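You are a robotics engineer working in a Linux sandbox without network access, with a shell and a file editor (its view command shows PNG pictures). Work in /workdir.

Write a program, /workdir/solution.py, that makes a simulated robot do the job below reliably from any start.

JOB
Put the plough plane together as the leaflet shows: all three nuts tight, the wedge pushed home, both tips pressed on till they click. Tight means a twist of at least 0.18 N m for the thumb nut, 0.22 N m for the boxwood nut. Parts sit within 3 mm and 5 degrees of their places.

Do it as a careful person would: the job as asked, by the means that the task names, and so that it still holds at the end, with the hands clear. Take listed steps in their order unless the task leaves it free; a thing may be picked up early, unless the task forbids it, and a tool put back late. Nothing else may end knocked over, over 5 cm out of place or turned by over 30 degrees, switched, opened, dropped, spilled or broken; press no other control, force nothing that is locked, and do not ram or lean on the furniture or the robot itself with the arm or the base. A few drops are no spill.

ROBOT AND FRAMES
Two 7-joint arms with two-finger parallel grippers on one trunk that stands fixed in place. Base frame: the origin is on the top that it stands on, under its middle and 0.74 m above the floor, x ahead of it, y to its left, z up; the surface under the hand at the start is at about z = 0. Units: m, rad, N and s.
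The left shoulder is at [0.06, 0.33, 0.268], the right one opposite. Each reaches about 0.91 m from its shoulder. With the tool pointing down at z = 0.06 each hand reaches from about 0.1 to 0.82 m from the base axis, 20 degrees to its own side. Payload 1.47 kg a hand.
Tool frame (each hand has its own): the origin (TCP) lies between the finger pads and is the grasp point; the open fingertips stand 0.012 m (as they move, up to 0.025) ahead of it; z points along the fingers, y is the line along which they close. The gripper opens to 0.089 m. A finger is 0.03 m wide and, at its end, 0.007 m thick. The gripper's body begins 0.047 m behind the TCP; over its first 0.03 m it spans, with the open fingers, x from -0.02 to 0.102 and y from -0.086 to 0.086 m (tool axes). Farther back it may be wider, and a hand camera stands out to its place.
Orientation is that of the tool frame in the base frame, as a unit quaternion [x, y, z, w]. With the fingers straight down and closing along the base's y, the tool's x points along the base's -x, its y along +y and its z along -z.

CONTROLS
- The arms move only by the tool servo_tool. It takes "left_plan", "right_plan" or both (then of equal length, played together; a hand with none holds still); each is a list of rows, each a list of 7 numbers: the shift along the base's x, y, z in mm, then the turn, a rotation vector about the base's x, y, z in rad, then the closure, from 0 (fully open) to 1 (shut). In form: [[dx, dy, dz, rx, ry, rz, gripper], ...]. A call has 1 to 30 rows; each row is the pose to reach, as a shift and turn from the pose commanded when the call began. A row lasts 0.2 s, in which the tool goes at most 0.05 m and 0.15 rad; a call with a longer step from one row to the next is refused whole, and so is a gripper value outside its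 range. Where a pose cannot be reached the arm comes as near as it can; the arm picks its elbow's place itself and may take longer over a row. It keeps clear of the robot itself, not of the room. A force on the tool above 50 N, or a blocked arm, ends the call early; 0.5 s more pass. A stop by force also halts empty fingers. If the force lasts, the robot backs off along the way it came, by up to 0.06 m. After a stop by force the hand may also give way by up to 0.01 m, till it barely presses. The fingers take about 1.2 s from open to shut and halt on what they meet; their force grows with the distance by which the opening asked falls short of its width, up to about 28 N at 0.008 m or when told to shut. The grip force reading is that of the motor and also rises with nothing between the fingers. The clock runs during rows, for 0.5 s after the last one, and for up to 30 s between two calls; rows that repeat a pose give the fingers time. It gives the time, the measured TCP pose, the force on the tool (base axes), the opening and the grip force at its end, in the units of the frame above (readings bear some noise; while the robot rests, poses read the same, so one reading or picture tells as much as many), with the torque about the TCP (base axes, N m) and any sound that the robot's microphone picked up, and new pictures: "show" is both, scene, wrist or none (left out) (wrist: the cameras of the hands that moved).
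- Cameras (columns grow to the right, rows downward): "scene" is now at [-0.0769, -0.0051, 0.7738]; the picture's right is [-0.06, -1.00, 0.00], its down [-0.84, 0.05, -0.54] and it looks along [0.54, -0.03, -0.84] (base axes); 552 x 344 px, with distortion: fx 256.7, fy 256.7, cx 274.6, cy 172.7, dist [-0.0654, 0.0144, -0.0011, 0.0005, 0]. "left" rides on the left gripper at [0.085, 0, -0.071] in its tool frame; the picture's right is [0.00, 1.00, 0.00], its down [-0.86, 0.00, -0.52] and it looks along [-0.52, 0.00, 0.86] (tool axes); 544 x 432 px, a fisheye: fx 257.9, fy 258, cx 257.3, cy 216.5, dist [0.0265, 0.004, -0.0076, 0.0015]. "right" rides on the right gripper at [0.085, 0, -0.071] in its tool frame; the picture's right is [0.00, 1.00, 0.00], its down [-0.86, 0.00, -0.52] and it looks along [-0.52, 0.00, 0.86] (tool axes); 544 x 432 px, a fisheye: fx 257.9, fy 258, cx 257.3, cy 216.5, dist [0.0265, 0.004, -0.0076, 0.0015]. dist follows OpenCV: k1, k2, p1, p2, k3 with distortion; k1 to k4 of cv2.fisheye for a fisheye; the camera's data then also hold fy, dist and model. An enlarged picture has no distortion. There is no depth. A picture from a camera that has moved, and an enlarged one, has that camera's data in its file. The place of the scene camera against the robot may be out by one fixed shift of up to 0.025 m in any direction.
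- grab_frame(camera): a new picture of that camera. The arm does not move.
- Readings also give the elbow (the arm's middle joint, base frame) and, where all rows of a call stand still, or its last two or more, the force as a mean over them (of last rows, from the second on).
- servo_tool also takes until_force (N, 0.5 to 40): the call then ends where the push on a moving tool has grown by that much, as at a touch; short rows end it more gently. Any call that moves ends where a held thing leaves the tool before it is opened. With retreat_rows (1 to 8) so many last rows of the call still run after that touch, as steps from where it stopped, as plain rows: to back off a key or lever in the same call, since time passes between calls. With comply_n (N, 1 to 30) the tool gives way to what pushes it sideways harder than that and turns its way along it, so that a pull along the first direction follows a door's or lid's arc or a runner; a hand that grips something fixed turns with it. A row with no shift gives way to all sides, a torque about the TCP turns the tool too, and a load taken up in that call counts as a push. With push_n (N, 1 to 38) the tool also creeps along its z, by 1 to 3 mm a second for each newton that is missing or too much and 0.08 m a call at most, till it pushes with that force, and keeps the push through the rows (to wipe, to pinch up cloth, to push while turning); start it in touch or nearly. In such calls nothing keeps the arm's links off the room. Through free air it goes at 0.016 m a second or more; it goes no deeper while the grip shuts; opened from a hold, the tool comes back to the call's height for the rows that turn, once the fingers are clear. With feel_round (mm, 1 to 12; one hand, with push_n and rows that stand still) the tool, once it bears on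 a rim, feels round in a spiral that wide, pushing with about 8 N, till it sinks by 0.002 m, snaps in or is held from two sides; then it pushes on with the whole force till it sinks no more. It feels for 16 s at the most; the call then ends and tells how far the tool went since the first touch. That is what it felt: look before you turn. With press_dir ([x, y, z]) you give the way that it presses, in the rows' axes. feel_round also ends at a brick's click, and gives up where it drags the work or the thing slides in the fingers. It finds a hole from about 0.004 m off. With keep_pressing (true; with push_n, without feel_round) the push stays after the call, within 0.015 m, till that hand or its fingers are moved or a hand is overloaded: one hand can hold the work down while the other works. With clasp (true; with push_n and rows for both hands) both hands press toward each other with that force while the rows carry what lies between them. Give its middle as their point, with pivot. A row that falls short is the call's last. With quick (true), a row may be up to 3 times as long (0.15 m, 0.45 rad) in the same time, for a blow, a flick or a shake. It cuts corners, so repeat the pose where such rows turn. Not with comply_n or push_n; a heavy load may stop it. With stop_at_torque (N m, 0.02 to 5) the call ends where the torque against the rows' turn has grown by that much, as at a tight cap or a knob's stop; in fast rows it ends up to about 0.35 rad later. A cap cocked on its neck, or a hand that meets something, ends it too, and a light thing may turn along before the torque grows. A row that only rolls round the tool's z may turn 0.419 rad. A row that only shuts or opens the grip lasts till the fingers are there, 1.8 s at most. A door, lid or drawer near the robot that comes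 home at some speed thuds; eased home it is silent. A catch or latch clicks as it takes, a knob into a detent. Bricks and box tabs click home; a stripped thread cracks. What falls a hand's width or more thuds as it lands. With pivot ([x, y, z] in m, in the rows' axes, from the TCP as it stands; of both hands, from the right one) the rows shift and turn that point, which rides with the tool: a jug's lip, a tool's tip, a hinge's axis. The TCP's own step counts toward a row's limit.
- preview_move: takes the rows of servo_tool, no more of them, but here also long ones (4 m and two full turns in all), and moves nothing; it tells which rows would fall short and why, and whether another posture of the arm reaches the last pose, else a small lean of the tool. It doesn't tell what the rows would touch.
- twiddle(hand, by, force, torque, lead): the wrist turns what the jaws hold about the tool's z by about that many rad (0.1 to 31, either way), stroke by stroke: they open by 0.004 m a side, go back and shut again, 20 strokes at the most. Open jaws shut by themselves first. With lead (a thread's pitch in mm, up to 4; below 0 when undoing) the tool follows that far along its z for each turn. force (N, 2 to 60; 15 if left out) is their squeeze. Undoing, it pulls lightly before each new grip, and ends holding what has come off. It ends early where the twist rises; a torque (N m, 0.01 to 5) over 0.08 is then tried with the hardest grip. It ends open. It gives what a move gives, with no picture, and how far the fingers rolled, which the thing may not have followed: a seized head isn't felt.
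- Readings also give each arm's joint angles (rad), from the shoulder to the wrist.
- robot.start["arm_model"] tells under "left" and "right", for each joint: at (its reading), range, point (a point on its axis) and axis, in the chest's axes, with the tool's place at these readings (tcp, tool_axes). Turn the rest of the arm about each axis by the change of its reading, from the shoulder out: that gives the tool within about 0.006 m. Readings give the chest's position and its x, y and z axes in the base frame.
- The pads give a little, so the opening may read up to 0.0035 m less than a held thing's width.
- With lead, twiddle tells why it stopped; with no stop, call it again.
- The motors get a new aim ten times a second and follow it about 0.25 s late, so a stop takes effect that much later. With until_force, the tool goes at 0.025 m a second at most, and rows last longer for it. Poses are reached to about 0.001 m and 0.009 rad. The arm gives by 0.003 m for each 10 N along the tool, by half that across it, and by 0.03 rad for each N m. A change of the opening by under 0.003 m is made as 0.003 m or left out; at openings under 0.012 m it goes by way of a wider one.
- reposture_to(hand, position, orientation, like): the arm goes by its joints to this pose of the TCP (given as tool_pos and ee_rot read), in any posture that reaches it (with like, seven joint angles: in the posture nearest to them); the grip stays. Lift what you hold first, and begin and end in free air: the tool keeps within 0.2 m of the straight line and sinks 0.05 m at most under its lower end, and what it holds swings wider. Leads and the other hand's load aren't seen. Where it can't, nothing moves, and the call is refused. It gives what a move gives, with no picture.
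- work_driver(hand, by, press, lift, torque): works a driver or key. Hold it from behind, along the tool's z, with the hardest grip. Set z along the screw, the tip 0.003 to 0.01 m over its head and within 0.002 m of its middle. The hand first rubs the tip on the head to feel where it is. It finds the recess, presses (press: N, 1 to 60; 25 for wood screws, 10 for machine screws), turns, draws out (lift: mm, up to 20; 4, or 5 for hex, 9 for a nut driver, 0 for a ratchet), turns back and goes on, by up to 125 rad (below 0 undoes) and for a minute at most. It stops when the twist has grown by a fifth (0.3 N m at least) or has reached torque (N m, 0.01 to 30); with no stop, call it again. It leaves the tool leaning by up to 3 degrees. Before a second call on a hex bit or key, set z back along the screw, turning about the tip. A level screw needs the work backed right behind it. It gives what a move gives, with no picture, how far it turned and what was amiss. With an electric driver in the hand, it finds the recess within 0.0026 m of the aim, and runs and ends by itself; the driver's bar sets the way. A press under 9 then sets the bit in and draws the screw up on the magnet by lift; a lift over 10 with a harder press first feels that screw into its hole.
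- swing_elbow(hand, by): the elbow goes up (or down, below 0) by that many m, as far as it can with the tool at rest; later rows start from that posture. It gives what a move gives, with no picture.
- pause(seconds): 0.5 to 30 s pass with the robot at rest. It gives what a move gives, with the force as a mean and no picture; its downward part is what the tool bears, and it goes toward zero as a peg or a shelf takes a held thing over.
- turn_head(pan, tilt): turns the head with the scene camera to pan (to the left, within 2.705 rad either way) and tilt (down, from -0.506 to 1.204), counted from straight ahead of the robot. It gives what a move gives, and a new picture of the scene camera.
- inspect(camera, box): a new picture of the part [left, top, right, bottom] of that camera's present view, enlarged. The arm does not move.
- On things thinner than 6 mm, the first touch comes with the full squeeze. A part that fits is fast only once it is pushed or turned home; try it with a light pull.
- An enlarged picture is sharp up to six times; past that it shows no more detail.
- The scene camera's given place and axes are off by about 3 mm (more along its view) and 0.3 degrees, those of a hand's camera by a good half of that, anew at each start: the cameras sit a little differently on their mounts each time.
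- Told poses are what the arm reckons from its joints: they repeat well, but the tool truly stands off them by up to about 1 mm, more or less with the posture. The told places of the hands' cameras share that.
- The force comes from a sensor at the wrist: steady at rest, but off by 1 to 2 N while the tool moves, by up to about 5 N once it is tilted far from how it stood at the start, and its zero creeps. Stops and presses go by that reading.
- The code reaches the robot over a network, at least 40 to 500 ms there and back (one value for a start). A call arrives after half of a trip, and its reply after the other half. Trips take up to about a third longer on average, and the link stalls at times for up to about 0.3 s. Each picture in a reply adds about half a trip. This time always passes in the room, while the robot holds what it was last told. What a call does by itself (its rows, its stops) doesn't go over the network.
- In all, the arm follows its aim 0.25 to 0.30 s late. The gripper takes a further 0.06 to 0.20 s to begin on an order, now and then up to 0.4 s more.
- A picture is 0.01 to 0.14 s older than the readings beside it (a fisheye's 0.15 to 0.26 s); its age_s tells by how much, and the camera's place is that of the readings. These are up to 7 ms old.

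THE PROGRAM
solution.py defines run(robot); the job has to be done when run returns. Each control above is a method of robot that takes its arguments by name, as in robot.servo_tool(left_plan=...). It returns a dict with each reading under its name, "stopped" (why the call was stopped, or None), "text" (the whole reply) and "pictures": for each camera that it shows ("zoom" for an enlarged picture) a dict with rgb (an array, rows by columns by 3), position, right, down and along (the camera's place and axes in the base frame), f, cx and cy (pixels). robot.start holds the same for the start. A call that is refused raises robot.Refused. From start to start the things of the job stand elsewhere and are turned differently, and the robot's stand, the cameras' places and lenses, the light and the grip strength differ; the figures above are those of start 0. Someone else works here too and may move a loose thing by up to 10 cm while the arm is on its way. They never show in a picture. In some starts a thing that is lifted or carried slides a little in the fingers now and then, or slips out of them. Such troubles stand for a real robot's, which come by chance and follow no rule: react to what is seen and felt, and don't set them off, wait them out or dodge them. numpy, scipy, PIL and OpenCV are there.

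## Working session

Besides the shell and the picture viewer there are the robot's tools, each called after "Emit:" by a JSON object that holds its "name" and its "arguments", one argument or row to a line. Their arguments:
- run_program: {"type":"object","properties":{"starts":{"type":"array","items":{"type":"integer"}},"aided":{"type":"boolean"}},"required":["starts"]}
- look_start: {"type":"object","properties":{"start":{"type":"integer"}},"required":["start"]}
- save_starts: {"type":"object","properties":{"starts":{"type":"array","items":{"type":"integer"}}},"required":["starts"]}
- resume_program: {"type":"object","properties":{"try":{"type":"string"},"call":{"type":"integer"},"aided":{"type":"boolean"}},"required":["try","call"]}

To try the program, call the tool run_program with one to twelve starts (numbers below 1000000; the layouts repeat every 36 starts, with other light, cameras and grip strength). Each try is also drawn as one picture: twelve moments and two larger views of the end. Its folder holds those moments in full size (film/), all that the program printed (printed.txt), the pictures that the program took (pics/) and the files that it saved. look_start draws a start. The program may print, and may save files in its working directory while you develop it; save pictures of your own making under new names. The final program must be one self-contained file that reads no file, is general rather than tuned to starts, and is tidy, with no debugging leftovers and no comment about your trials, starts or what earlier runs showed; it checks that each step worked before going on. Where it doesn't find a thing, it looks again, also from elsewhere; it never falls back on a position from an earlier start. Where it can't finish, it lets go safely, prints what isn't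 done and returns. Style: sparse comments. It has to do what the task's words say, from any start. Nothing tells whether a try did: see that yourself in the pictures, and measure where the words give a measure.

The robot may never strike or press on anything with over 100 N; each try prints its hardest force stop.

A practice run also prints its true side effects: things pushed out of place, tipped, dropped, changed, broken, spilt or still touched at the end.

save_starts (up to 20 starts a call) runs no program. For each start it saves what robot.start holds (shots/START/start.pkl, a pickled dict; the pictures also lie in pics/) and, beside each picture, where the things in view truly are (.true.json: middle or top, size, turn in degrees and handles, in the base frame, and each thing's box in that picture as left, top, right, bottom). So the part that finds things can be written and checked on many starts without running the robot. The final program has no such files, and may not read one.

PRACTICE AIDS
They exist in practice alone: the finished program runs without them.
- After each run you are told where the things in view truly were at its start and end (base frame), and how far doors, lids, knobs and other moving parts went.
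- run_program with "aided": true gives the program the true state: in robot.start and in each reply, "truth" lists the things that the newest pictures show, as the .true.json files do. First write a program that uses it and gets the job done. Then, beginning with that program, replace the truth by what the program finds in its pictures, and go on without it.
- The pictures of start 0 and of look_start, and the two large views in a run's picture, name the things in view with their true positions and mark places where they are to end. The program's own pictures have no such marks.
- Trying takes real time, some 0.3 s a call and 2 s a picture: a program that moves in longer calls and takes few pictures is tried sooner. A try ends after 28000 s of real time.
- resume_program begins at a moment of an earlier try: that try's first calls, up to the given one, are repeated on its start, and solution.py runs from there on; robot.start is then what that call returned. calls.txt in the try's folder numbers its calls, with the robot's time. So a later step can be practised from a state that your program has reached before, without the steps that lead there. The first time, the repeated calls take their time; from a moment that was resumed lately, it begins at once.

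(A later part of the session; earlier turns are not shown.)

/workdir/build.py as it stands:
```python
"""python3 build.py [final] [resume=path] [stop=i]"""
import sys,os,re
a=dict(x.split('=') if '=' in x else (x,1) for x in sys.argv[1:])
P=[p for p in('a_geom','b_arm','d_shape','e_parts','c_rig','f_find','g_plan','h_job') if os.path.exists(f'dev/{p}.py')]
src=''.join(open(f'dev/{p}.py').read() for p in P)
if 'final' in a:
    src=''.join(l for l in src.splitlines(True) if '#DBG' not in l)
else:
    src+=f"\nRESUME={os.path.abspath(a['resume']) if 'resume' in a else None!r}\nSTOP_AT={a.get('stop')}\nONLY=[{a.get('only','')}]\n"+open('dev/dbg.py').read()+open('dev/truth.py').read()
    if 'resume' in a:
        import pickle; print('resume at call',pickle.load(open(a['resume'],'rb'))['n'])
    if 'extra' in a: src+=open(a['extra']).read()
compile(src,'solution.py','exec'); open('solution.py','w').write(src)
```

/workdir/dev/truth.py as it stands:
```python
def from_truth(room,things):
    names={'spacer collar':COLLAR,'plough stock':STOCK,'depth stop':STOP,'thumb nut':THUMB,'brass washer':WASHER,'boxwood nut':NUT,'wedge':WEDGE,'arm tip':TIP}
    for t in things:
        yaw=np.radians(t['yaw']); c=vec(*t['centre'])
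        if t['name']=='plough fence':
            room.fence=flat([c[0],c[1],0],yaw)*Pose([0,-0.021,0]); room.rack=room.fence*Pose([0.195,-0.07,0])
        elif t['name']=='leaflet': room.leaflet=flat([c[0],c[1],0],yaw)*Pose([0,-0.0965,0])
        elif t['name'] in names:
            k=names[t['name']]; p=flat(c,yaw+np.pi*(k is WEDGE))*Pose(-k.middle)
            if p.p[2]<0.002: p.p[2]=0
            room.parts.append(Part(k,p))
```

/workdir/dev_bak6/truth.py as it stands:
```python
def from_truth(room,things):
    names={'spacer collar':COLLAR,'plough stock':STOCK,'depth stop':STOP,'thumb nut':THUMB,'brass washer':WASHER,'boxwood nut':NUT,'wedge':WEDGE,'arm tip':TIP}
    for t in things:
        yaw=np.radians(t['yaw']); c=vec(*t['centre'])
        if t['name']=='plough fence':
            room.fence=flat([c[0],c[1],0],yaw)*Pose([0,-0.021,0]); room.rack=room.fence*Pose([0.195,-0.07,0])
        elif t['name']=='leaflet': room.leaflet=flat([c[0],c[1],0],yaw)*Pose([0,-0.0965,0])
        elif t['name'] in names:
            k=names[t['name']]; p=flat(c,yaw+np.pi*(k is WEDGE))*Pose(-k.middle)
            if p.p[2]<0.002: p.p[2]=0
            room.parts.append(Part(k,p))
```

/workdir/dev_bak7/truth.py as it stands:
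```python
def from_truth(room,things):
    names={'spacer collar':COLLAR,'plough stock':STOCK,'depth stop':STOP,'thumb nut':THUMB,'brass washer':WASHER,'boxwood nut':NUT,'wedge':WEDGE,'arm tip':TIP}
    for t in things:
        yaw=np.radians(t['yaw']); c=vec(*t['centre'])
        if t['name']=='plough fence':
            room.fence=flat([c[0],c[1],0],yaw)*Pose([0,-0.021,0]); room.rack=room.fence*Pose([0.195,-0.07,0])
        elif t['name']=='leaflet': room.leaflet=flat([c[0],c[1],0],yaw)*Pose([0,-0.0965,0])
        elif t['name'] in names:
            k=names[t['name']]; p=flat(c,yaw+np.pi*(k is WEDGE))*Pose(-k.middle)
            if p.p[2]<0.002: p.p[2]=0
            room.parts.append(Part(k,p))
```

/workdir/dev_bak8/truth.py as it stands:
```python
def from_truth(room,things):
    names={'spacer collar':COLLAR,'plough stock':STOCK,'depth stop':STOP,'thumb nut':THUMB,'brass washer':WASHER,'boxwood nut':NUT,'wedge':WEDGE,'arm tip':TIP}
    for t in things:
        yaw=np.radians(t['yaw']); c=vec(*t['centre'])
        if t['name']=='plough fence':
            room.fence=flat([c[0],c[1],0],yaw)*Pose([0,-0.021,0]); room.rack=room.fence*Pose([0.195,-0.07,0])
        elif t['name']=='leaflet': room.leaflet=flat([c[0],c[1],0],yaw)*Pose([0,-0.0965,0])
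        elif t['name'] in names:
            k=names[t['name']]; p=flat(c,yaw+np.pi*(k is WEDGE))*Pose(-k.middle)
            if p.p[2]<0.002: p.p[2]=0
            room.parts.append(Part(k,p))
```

```bash
cd /workdir; export OMP_NUM_THREADS=1; python3 build.py final; wc solution.py; python3 -m pyflakes solution.py 2>&1 | head; sed -n 1,520p solution.py
```

```text
  2252  14196 113598 solution.py
python3.13: No module named pyflakes
from collections import Counter
from functools import cached_property, lru_cache
from itertools import product

import cv2
import numpy as np
from scipy import ndimage
from scipy.spatial.transform import Rotation

HANDS = ("left", "right")
UP = np.array([0.0, 0.0, 1.0])
MM = 0.001
ROUND = np.arange(24) * np.pi / 12


class Failed(Exception):
    """A step did not work."""


class Missing(Failed):
    """A part is not where it was thought to be."""

    def __init__(self, part, what):
        super().__init__(f"the {part.kind.name} {what}")
        self.part = part


class Awkward(Failed):
    """The hand cannot go on with the hold that it has."""


class Hopeless(Failed):
    """There is no point in trying again."""


# ---------------------------------------------------------------- geometry

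def vec(*values):
    return np.array(values, float)


def norm(v):
    return np.linalg.norm(v, axis=-1)


def unit(v):
    v = np.asarray(v, float)
    return v / np.maximum(norm(v), 1e-12)[..., None]


def rot(v):
    return Rotation.from_rotvec(np.array(v, float)).as_matrix()


def rotvec(m):
    return Rotation.from_matrix(m).as_rotvec()


def wrap(a):
    return (a + np.pi) % (2 * np.pi) - np.pi


def heading(v):
    return np.arctan2(v[1], v[0])


def level(a):
    return vec(np.cos(a), np.sin(a), 0)


class Pose:
    def __init__(self, p=(0, 0, 0), m=None):
        self.p = np.array(p, float)
        self.m = np.eye(3) if m is None else np.array(m, float)

    def __call__(self, points):
        return np.asarray(points, float) @ self.m.T + self.p

    def __mul__(self, other):
        return Pose(self(other.p), self.m @ other.m)

    def inv(self):
        return Pose(-self.m.T @ self.p, self.m.T)

    def shifted(self, d):
        return Pose(self.p + d, self.m)

    def turned(self, w, about=None):
        about = self.p if about is None else about
        return Pose(about + rot(w) @ (self.p - about), rot(w) @ self.m)

    def toward(self, other, t):
        return Pose(self.p + t * (other.p - self.p), rot(t * rotvec(other.m @ self.m.T)) @ self.m)

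    def gap(self, other):
        return norm(other.p - self.p), norm(rotvec(other.m @ self.m.T))

    @property
    def yaw(self):
        return np.arctan2(self.m[1, 0] - self.m[0, 1], self.m[0, 0] + self.m[1, 1])

    @property
    def tilt(self):
        return np.arccos(min(1.0, abs(self.m[2, 2])))


def stacked(poses):
    return np.array([x.p for x in poses]), np.array([x.m for x in poses])


def flat(p, yaw=0.0):
    return Pose(p, rot(UP * yaw))


def pointing(yaw, lean=0.0):
    """Tool axes with the camera toward `yaw` and the fingers leant that way by `lean`."""
    return rot(UP * yaw) @ rot([0, -lean, 0]) @ np.diag([1.0, -1.0, -1.0])


def grid(xs, ys, zs):
    return np.stack(np.meshgrid(xs, ys, zs, indexing="ij"), -1).reshape(-1, 3).astype(float)


# ---------------------------------------------------------------- the robot's body and the room

OPEN = 0.089
CAMERA = Pose([0.08504, 0, -0.07027], [[0, -0.8559, -0.5172], [1, 0, 0], [0, -0.5172, 0.8559]])


def finger_reach(width):
    """How far the fingertips stand ahead of the TCP at this opening."""
    side = 0.0355 - (OPEN - width) / 2
    return np.sqrt(0.055 ** 2 - side ** 2) - 0.030


@lru_cache
def hand_balls(width):
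    """The gripper as rows of x, y, z, radius in the tool frame."""
    tip, half = finger_reach(width), width / 2
    groups = [(grid([-.012, -.004, .004, .012], [-half - .0035, half + .0035], tip - vec(.003, .010, .019, .03)), .0038),
              (grid([-.0045, .0045], [-half - .009, half + .009], tip - vec(.017, .027)), .0052),
              (grid([-.008, .008], [-half - .011, half + .011], tip - vec(.042, .052)), .0095),
              (grid([0], [-half - .022, half + .022], [tip - .062]), .020),
              (grid([-.009, .009], [-half - .031, half + .031], [tip - .066]), .012),
              (grid([-.012, .012], [-.024, 0, .024], [-.061]), .014),
              (grid([0], [-.04, .04], [-.08]), .026),
              (grid([0], [-.02, .02], [-.085, -.12]), .038),
              (grid([-.045, .05], [0], [-.095]), .022),
              (grid([.087], [0], [-.082]), .024)]
    return np.vstack([np.c_[p, np.full(len(p), r)] for p, r in groups])


class Arm:
    """Kinematics of one arm, for many postures at once."""

    def __init__(self, model, chest, side):
        self.at = np.array(model["at"])
        self.low, self.high = np.array(model["range"]).T
        self.points = np.array(model["point"]) + chest
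        self.axes = unit(model["axis"])
        self.cross = np.array([np.cross(a, np.eye(3)).T for a in self.axes])
        self.tool = Pose(np.array(model["tcp"]) + chest, Rotation.from_matrix(np.array(model["tool_axes"]).T).as_matrix())
        self.side = side
        self.shoulder, top, elbow, wrist, flange = self.points[[1, 2, 3, 4, 6]]
        out = self.axes * side
        upper = unit(top - self.shoulder)
        fore = self.axes[4] * np.sign(self.axes[4] @ (wrist - elbow))
        knee = wrist - fore * (fore @ (wrist - elbow))
        z = self.tool.m[:, 2]
        s = self.shoulder
        balls = [(0, s - .22 * UP, .07), (0, s - .14 * UP, .055), (0, s - .07 * UP, .06), (1, s, .062),
                 (2, s - .08 * out[1], .06), (2, s - .05 * out[1] + .09 * upper, .06), (2, s + .17 * upper, .052),
                 (3, s + .22 * upper + .03 * out[3], .052), (3, elbow + .075 * out[3], .055), (4, elbow, .055),
                 (4, knee, .055), (4, knee + .07 * fore, .05), (4, knee + .14 * fore, .048),
                 (5, knee + .2 * fore + .015 * out[5], .046), (5, knee + .27 * fore + .045 * out[5], .04),
                 (5, wrist + .04 * out[5], .048), (6, wrist, .048), (6, flange - .10 * z, .052),
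                 (6, flange - .05 * z, .045), (6, flange, .043)]
        self.links = [b[0] for b in balls]
        self.centres = np.array([b[1] for b in balls])
        self.radii = np.array([b[2] for b in balls])

    def frames(self, q):
        a = np.atleast_2d(q) - self.at
        k = self.cross
        turns = np.eye(3) + np.sin(a)[..., None, None] * k + (1 - np.cos(a))[..., None, None] * (k @ k)
        shifts = self.points - np.einsum("njab,jb->nja", turns, self.points)
        m, t = [np.tile(np.eye(3), (len(a), 1, 1))], [np.zeros((len(a), 3))]
        for j in range(7):
            t.append(t[-1] + np.einsum("nab,nb->na", m[-1], shifts[:, j]))
            m.append(m[-1] @ turns[:, j])
        return np.stack(m, 1), np.stack(t, 1)

    def forward(self, q):
        m, t = self.frames(q)
        return m[:, 7] @ self.tool.p + t[:, 7], m[:, 7] @ self.tool.m

    def solve(self, q, p, m, steps=25, hold=()):
        """Least-change inverse kinematics, as the servo does it; the joints in `hold` stay."""
        q = np.array(np.atleast_2d(q), float)
        for step in range(steps + 1):
            fm, ft = self.frames(q)
            here = fm[:, 7] @ self.tool.p + ft[:, 7]
            turn = Rotation.from_matrix(m @ (fm[:, 7] @ self.tool.m).transpose(0, 2, 1)).as_rotvec()
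            miss = np.c_[p - here, 0.3 * turn]
            if step == steps or norm(miss).max() < 2e-4:
                return q, norm(miss)
            axes = np.einsum("njab,jb->nja", fm[:, :7], self.axes)
            origins = np.einsum("njab,jb->nja", fm[:, :7], self.points) + ft[:, :7]
            jac = np.concatenate([np.cross(axes, here[:, None] - origins), 0.3 * axes], 2)
            jac[:, list(hold)] = 0
            dq = (jac @ np.linalg.solve(jac.transpose(0, 2, 1) @ jac + 1e-4 * np.eye(6), miss[..., None]))[..., 0]
            q += dq / np.maximum(1, np.abs(dq).max(1, keepdims=True) / 0.4)

    def postures(self, poses, swivel=0.0):
        """Elbow-up postures for these poses, and which of them are sound."""
        p, m = stacked(poses)
        d = p - 0.2 * m[:, :, 2] - self.shoulder
        bearing = np.arctan2(d[:, 1], d[:, 0])
        q = np.tile(vec(0, 0.2, 0, 2.0, 0, 1.0, 0), (len(p), 1))
        q[:, 0] = -self.side * bearing - 0.8 * swivel
        q[:, 2] = swivel
        q[:, 6] = -self.side * wrap(bearing - np.arctan2(m[:, 1, 0] + m[:, 0, 1], m[:, 0, 0] - m[:, 1, 1]))
        q, miss = self.solve(q, p, m, hold=[2])
        q[:, 6] = wrap(q[:, 6])
        return q, (miss < 1e-3) & (self.leeway(q) > 0)

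    def leeway(self, q):
        """How far the joints are from their limits, and the elbow from being too straight."""
        return np.minimum(np.minimum(q - self.low, self.high - q).min(-1) - 0.06, q[..., 3] - 0.62)

    def balls(self, q):
        m, t = self.frames(q)
        return np.einsum("nkab,kb->nka", m[:, self.links], self.centres) + t[:, self.links]


def box_distance(points, pose, low, high):
    d = pose.inv()(points)
    d = np.maximum(np.array(low) - d, d - np.array(high))
    return norm(np.maximum(d, 0)) + np.minimum(d.max(-1), 0)


def rod_distance(points, a, b, radius):
    a, b = np.array(a, float), np.array(b, float)
    t = np.clip((points - a) @ (b - a) / ((b - a) @ (b - a)), 0, 1)
    return norm(points - a - t[..., None] * (b - a)) - radius


def drum_distance(points, centre, radius, height):
    d = points - centre
    d = np.stack([norm(d[..., :2]) - radius, d[..., 2] - height], -1)
    return norm(np.maximum(d, 0)) + np.minimum(d.max(-1), 0)


# ---------------------------------------------------------------- shapes and their fit to pictures

class Shape:
    """Faces that hide what lies behind them and edges that show in a picture; sizes are given in mm."""

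    def __init__(self):
        self.faces, self.edges = [], []

    def face(self, *corners):
        c = np.array(corners) * MM
        self.faces += [(c[0], a, b) for a, b in zip(c[1:], c[2:])]

    def edge(self, a, b, n1, n2, sharp=True):
        self.edges.append([np.array(a) * MM, np.array(b) * MM, unit(n1), unit(n2), np.full(3, float(sharp))])

    def prism(self, outline, z0, z1, foot=True):
        """An upright prism on an anticlockwise outline."""
        low, high = (np.c_[outline, np.full(len(outline), float(z))] for z in (z0, z1))
        sides = unit(np.cross(np.roll(low, -1, 0) - low, UP))
        for i in range(len(low)):
            k = (i + 1) % len(low)
            self.face(low[i], low[k], high[k], high[i])
            self.face(high.mean(0), high[i], high[k])
            self.face(low.mean(0), low[k], low[i])
            self.edge(high[i], high[k], sides[i], UP)
            self.edge(low[i], high[i], sides[i], sides[i - 1], sides[i] @ sides[i - 1] < 0.8)
            if foot:
                self.edge(low[i], low[k], sides[i], -UP)
        return self

    def box(self, x0, x1, y0, y1, z0, z1, foot=True):
        return self.prism([(x0, y0), (x1, y0), (x1, y1), (x0, y1)], z0, z1, foot)

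    def lathe(self, profile, x=0.0, y=0.0, faint=(), n=32):
        """A turned part; its profile of (radius, height) runs up the outside and over the top."""
        out = np.array([level(a) for a in np.arange(n) * 2 * np.pi / n])
        mid = unit(out + np.roll(out, -1, 0))
        rings = [out * r * 1.003 + [x, y, z] for r, z in profile]
        normals = [unit(mid * (z1 - z0) - UP * (r1 - r0)) for (r0, z0), (r1, z1) in zip(profile, profile[1:])]
        for j, ring in enumerate(rings):
            for i in range(n):
                k = (i + 1) % n
                if j < len(normals):
                    self.face(ring[i], ring[k], rings[j + 1][k], rings[j + 1][i])
                    if profile[j + 1][1] > profile[j][1] + 0.05:
                        self.edge(ring[i], rings[j + 1][i], normals[j][i], normals[j][i - 1], False)
                if profile[j][0] > 0:
                    self.edge(ring[i], ring[k], normals[max(j - 1, 0)][i], normals[min(j, len(normals) - 1)][i], j not in faint)
        return self

    def mark(self, points, normal):
        """A closed line on a face."""
        for a, b in zip(points, np.roll(points, -1, 0)):
            self.edge(a, b, normal, normal)
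        return self

    def bore(self, x, y, top, radius):
        for z, normal in ((top, UP), (0, -UP)):
            self.mark([level(a) * radius * 1.003 + [x, y, z] for a in np.arange(32) * np.pi / 16], normal)
        return self

    def done(self):
        self.faces, self.edges = np.array(self.faces), np.array(self.edges)
        return self

    def samples(self, eye, spacing):
        """Points and directions along the edges that can show from `eye`."""
        a, b, n1, n2, sharp = self.edges.transpose(1, 0, 2)
        view = unit(eye - (a + b) / 2)
        f1, f2 = (view * n1).sum(1), (view * n2).sum(1)
        shows = ((f1 * f2 < 0) | ((sharp[:, 0] > 0) & (np.maximum(f1, f2) > 0.1))) & (norm(b - a) > 1e-5)
        counts = np.where(shows, np.maximum(1, np.round(norm(b - a) / spacing)), 0).astype(int)
        index = np.repeat(np.arange(len(a)), counts)
        t = (np.arange(len(index)) - np.repeat(np.cumsum(counts) - counts, counts) + 0.5) / counts[index]
        return a[index] + t[:, None] * (b - a)[index], unit(b - a)[index]


def hidden(eye, points, faces, slack=0.0004):
    """Which points lie behind one of the triangles."""
    a, b, c = (faces - eye).transpose(1, 0, 2)
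    volume = (a * np.cross(b, c)).sum(1)
    keep = np.abs(volume) > 1e-14
    planes = [(np.cross(u, v)[keep] / volume[keep, None]).astype(np.float32) for u, v in ((a, b), (b, c), (c, a))]
    d = points - eye
    d = (d * (1 - slack / norm(d))[:, None]).astype(np.float32)
    u, v, w = (d @ x.T for x in planes)
    return ((u >= 0) & (v >= 0) & (w >= 0) & (u + v + w > 1)).any(1)


class View:
    """A picture with its camera."""

    def __init__(self, picture, blockers=()):
        self.rgb = picture["rgb"]
        axes = Rotation.from_matrix(np.array([picture["right"], picture["down"], picture["along"]]).T).as_matrix()
        self.told = self.pose = Pose(picture["position"], axes)
        self.f = vec(picture["f"], picture.get("fy", picture["f"]))
        self.centre = vec(picture["cx"], picture["cy"])
        self.model, self.dist = picture.get("model"), picture.get("dist")
        self.blockers = list(blockers)
        self.cache = {}

    def project(self, points):
        v = self.pose.inv()(points)
        n = v[..., :2] / np.maximum(v[..., 2:], 1e-3)
        r = np.maximum(norm(n), 1e-9)[..., None]
        if self.model == "fisheye":
            a = np.arctan(r)
            n = n / r * a * (1 + sum(k * a ** (2 * i + 2) for i, k in enumerate(self.dist)))
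        elif self.model:
            r = np.minimum(r, 1.6)
            n = n * (1 + self.dist[0] * r ** 2 + self.dist[1] * r ** 4)
        return n * self.f + self.centre

    def inside(self, uv, border=2):
        height, width = self.rgb.shape[:2]
        ok = ((uv >= border) & (uv <= vec(width, height) - 1 - border)).all(-1)
        return ok & (norm(uv - self.centre) < 265) if self.model == "fisheye" else ok

    def pixel(self, point):
        """The size of a pixel at this point."""
        v = self.pose.inv()(point)
        return (norm(v) if self.model == "fisheye" else v[2]) / self.f[0]

    def gradients(self):
        if "gradients" not in self.cache:
            image = cv2.GaussianBlur(self.rgb.astype(np.float32), (0, 0), 1.1)
            grey = image.mean(2, keepdims=True)
            image = grey + 2.0 * (image - grey)
            scale = 16 * np.sqrt(cv2.GaussianBlur(grey, (0, 0), 6) + 10)[..., None]
            gx, gy = (cv2.Sobel(image, cv2.CV_32F, dx, 1 - dx, ksize=3) / scale for dx in (1, 0))
            self.cache["gradients"] = gx, gy, max(0.05, 2.5 * np.median(np.sqrt((gx ** 2 + gy ** 2).sum(2))))
        return self.cache["gradients"]


class Outline:
    """A shape's edges in one view, and where the picture has edges across them."""

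    def __init__(self, view, shape, pose, reach, others=()):
        pixel = view.pixel(pose(shape.edges[:, 0].mean(0)))
        points, along = shape.samples(pose.inv()(view.pose.p), max(0.0008, 4 * pixel))
        keep = ~hidden(pose.inv()(view.pose.p), points, shape.faces)
        points, along, self.whole = pose(points), along @ pose.m.T, keep.sum()
        uv = view.project(points)
        keep &= view.inside(uv, 4)
        for thing, place in [*others, *view.blockers]:
            if keep.any():
                keep[keep] = ~hidden(place.inv()(view.pose.p), place.inv()(points[keep]), thing.faces)
        self.view, self.points, self.uv, self.pixel = view, points[keep], uv[keep], pixel
        tangent = unit(view.project(self.points + 1e-4 * along[keep]) - self.uv)
        self.normal = tangent[:, ::-1] * [1, -1]
        self.pull = np.stack([((view.project(self.points + 1e-5 * e) - self.uv) * self.normal).sum(1) / 1e-5
                              for e in np.eye(3)], 1)
        self.span = int(np.clip(1.2 * reach / pixel, 5, 150))
        offsets = np.arange(-self.span, self.span + 1)
        self.peak = self.where = np.zeros((0, len(offsets)))
        if not keep.any():
            return
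        gx, gy, floor = view.gradients()
        across = alongside = 0
        for side in (-1.5, 0, 1.5):
            at = (self.uv + side * tangent)[:, None] + offsets[:, None] * self.normal[:, None]
            x, y = (cv2.remap(g, at.astype(np.float32), None, cv2.INTER_CUBIC) for g in (gx, gy))
            across = across + x * self.normal[:, :1, None] + y * self.normal[:, 1:, None]
            alongside = alongside + x * tangent[:, :1, None] + y * tangent[:, 1:, None]
        r, stray = norm(across) / 3, norm(alongside) / 3
        before, after = np.roll(r, 1, 1), np.roll(r, -1, 1)
        top = (r > before) & (r >= after) & (r > floor) & (stray < 0.5 * r) & (np.abs(offsets) < self.span)
        self.peak = top * r / (r + 3 * floor)
        self.where = offsets + top * 0.5 * (before - after) / np.minimum(before - 2 * r + after, -1e-6)

    def jacobian(self, about):
        return np.c_[self.pull, np.cross(self.points - about, self.pull)]

    def scores(self, shifts, tolerance):
        """Edge evidence for each row of shifts (pixels along the normals)."""
        soft = ndimage.maximum_filter1d(self.peak, 2 * int(tolerance / 2) + 1, 1)
        soft = ndimage.gaussian_filter1d(soft, max(0.6, tolerance / 2), 1)
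        index = np.clip(np.rint(shifts).astype(int) + self.span, 0, 2 * self.span)
        return soft[np.arange(len(soft)), index].sum(1)

    def match(self, shift, sigma):
        """The likely offset of each edge point, and the trust in it."""
        w = self.peak * np.exp(-0.5 * ((self.where - shift[:, None]) / sigma) ** 2)
        total = w.sum(1)
        return (w * self.where).sum(1) / np.maximum(total, 1e-9), total / (total + 0.15)

    def support(self):
        return ((self.peak > 0) & (np.abs(self.where) < max(1.3, 0.00025 / self.pixel))).any(1)


def settle(outlines, jacobians, prior, start, widest):
    """Least squares on the edges, with a window that narrows; `prior` is the spread of each unknown."""
    x = np.array(start, float)
    for share in (1, 0.7, 0.5, 0.35, 0.25, 0.15, 0, 0):
        a, b = np.diag(1 / np.array(prior) ** 2), np.zeros(len(x))
        for o, jac in zip(outlines, jacobians):
            sigma = max(1.2, 0.00015 / o.pixel, share * widest / o.pixel)
            target, trust = o.match(jac @ x, sigma)
            weighted = jac.T * trust * 0.3 / max(1.0, 0.00015 / o.pixel) ** 2
            a, b = a + weighted @ jac, b + weighted @ target
        x = np.linalg.solve(a, b)
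    return x, np.linalg.inv(a)


def best_of(fits):
    return max(fits, key=lambda pair: pair[1], default=(None, 0.0))


def borrowed(views, shape, pose, others):
    """The share of a shape's edges in these pictures that run along edges of other things, and so prove nothing."""
    shared = []
    for view in views:
        own = Outline(view, shape, pose, 0.001, others)
        along = np.zeros(len(own.uv), bool)
        for thing, place in others:
            key = id(thing), place.p.tobytes()
            if key not in view.cache:
                view.cache[key] = Outline(view, thing, place, 0.001)
            other = view.cache[key]
            d = own.uv[:, None] - other.uv
            near = (np.abs((d * other.normal).sum(2)) < max(1.5, 0.0008 / own.pixel)) & (norm(d) < 4)
            along |= (near & (np.abs(own.normal @ other.normal.T) > 0.97)).any(1)
        shared += list(along & own.support())
    return np.mean(shared or 0)


def fit(views, shape, pose, reach=0.004, spin=0.0, rise=0.0, rock=0.0, others=(), axes=None, whole=0.0):
    """The pose at which the shape's edges lie on the pictures' edges, and the share of them that do.

    The search covers `reach` sideways and `spin` in yaw; `rise` and `rock` are the spreads of height and tilt.
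    At least the share `whole` of the edges counts, hidden or not.
    """
    axes = np.eye(3) if axes is None else axes
    basis = np.kron(np.eye(2), axes)
    prior = np.maximum(vec(reach, reach, rise, *np.broadcast_to(rock, 2), spin), 1e-6)
    for stage in range(3):
        outlines = [Outline(v, shape, pose, 0.002, others) for v in views]
        points = np.vstack([o.points for o in outlines])
        if len(points) < 12:
            return pose, 0.0
        about = points.mean(0) if spin else pose.p
        lever = np.sqrt((norm(points - about) ** 2).mean())
        start, cell = np.zeros(6), max(reach / 10, spin * lever / 10)
        if stage == 0:
            outlines = [Outline(v, shape, pose, 1.4 * reach + 1.5 * spin * lever, others) for v in views]
        outlines = [o for o in outlines if len(o.points)]
        jacobians = [o.jacobian(about) @ basis for o in outlines]
        if stage == 0:
            side = np.linspace(-reach, reach, 2 * int(round(reach / cell)) + 1)
            turns = np.linspace(-spin, spin, 2 * int(round(spin * lever / cell)) + 1)
            tries = np.insert(grid(side, side, turns), [2, 2, 2], 0, 1)
            start = tries[np.argmax(sum(o.scores(tries @ j.T, cell / o.pixel) for o, j in zip(outlines, jacobians)))]
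        x, _ = settle(outlines, jacobians, prior, start, (1.5 * cell, 0.0005, 0.0003)[stage])
        x = basis @ x
        pose = pose.turned(x[3:], about).shifted(x[:3])
    outlines = [Outline(v, shape, pose, 0.001, others) for v in views]
    support = np.concatenate([o.support() for o in outlines])
    return pose, support.sum() / max(len(support), whole * outlines[0].whole) if len(support) >= 12 else 0.0


# ---------------------------------------------------------------- the parts, measured in mm

WALL = 0.456
ARM_FOOT = vec(0.06, 0.33, 0)
LEAFLET_LEAN = np.radians(30)
ARM_X = 0.060
```

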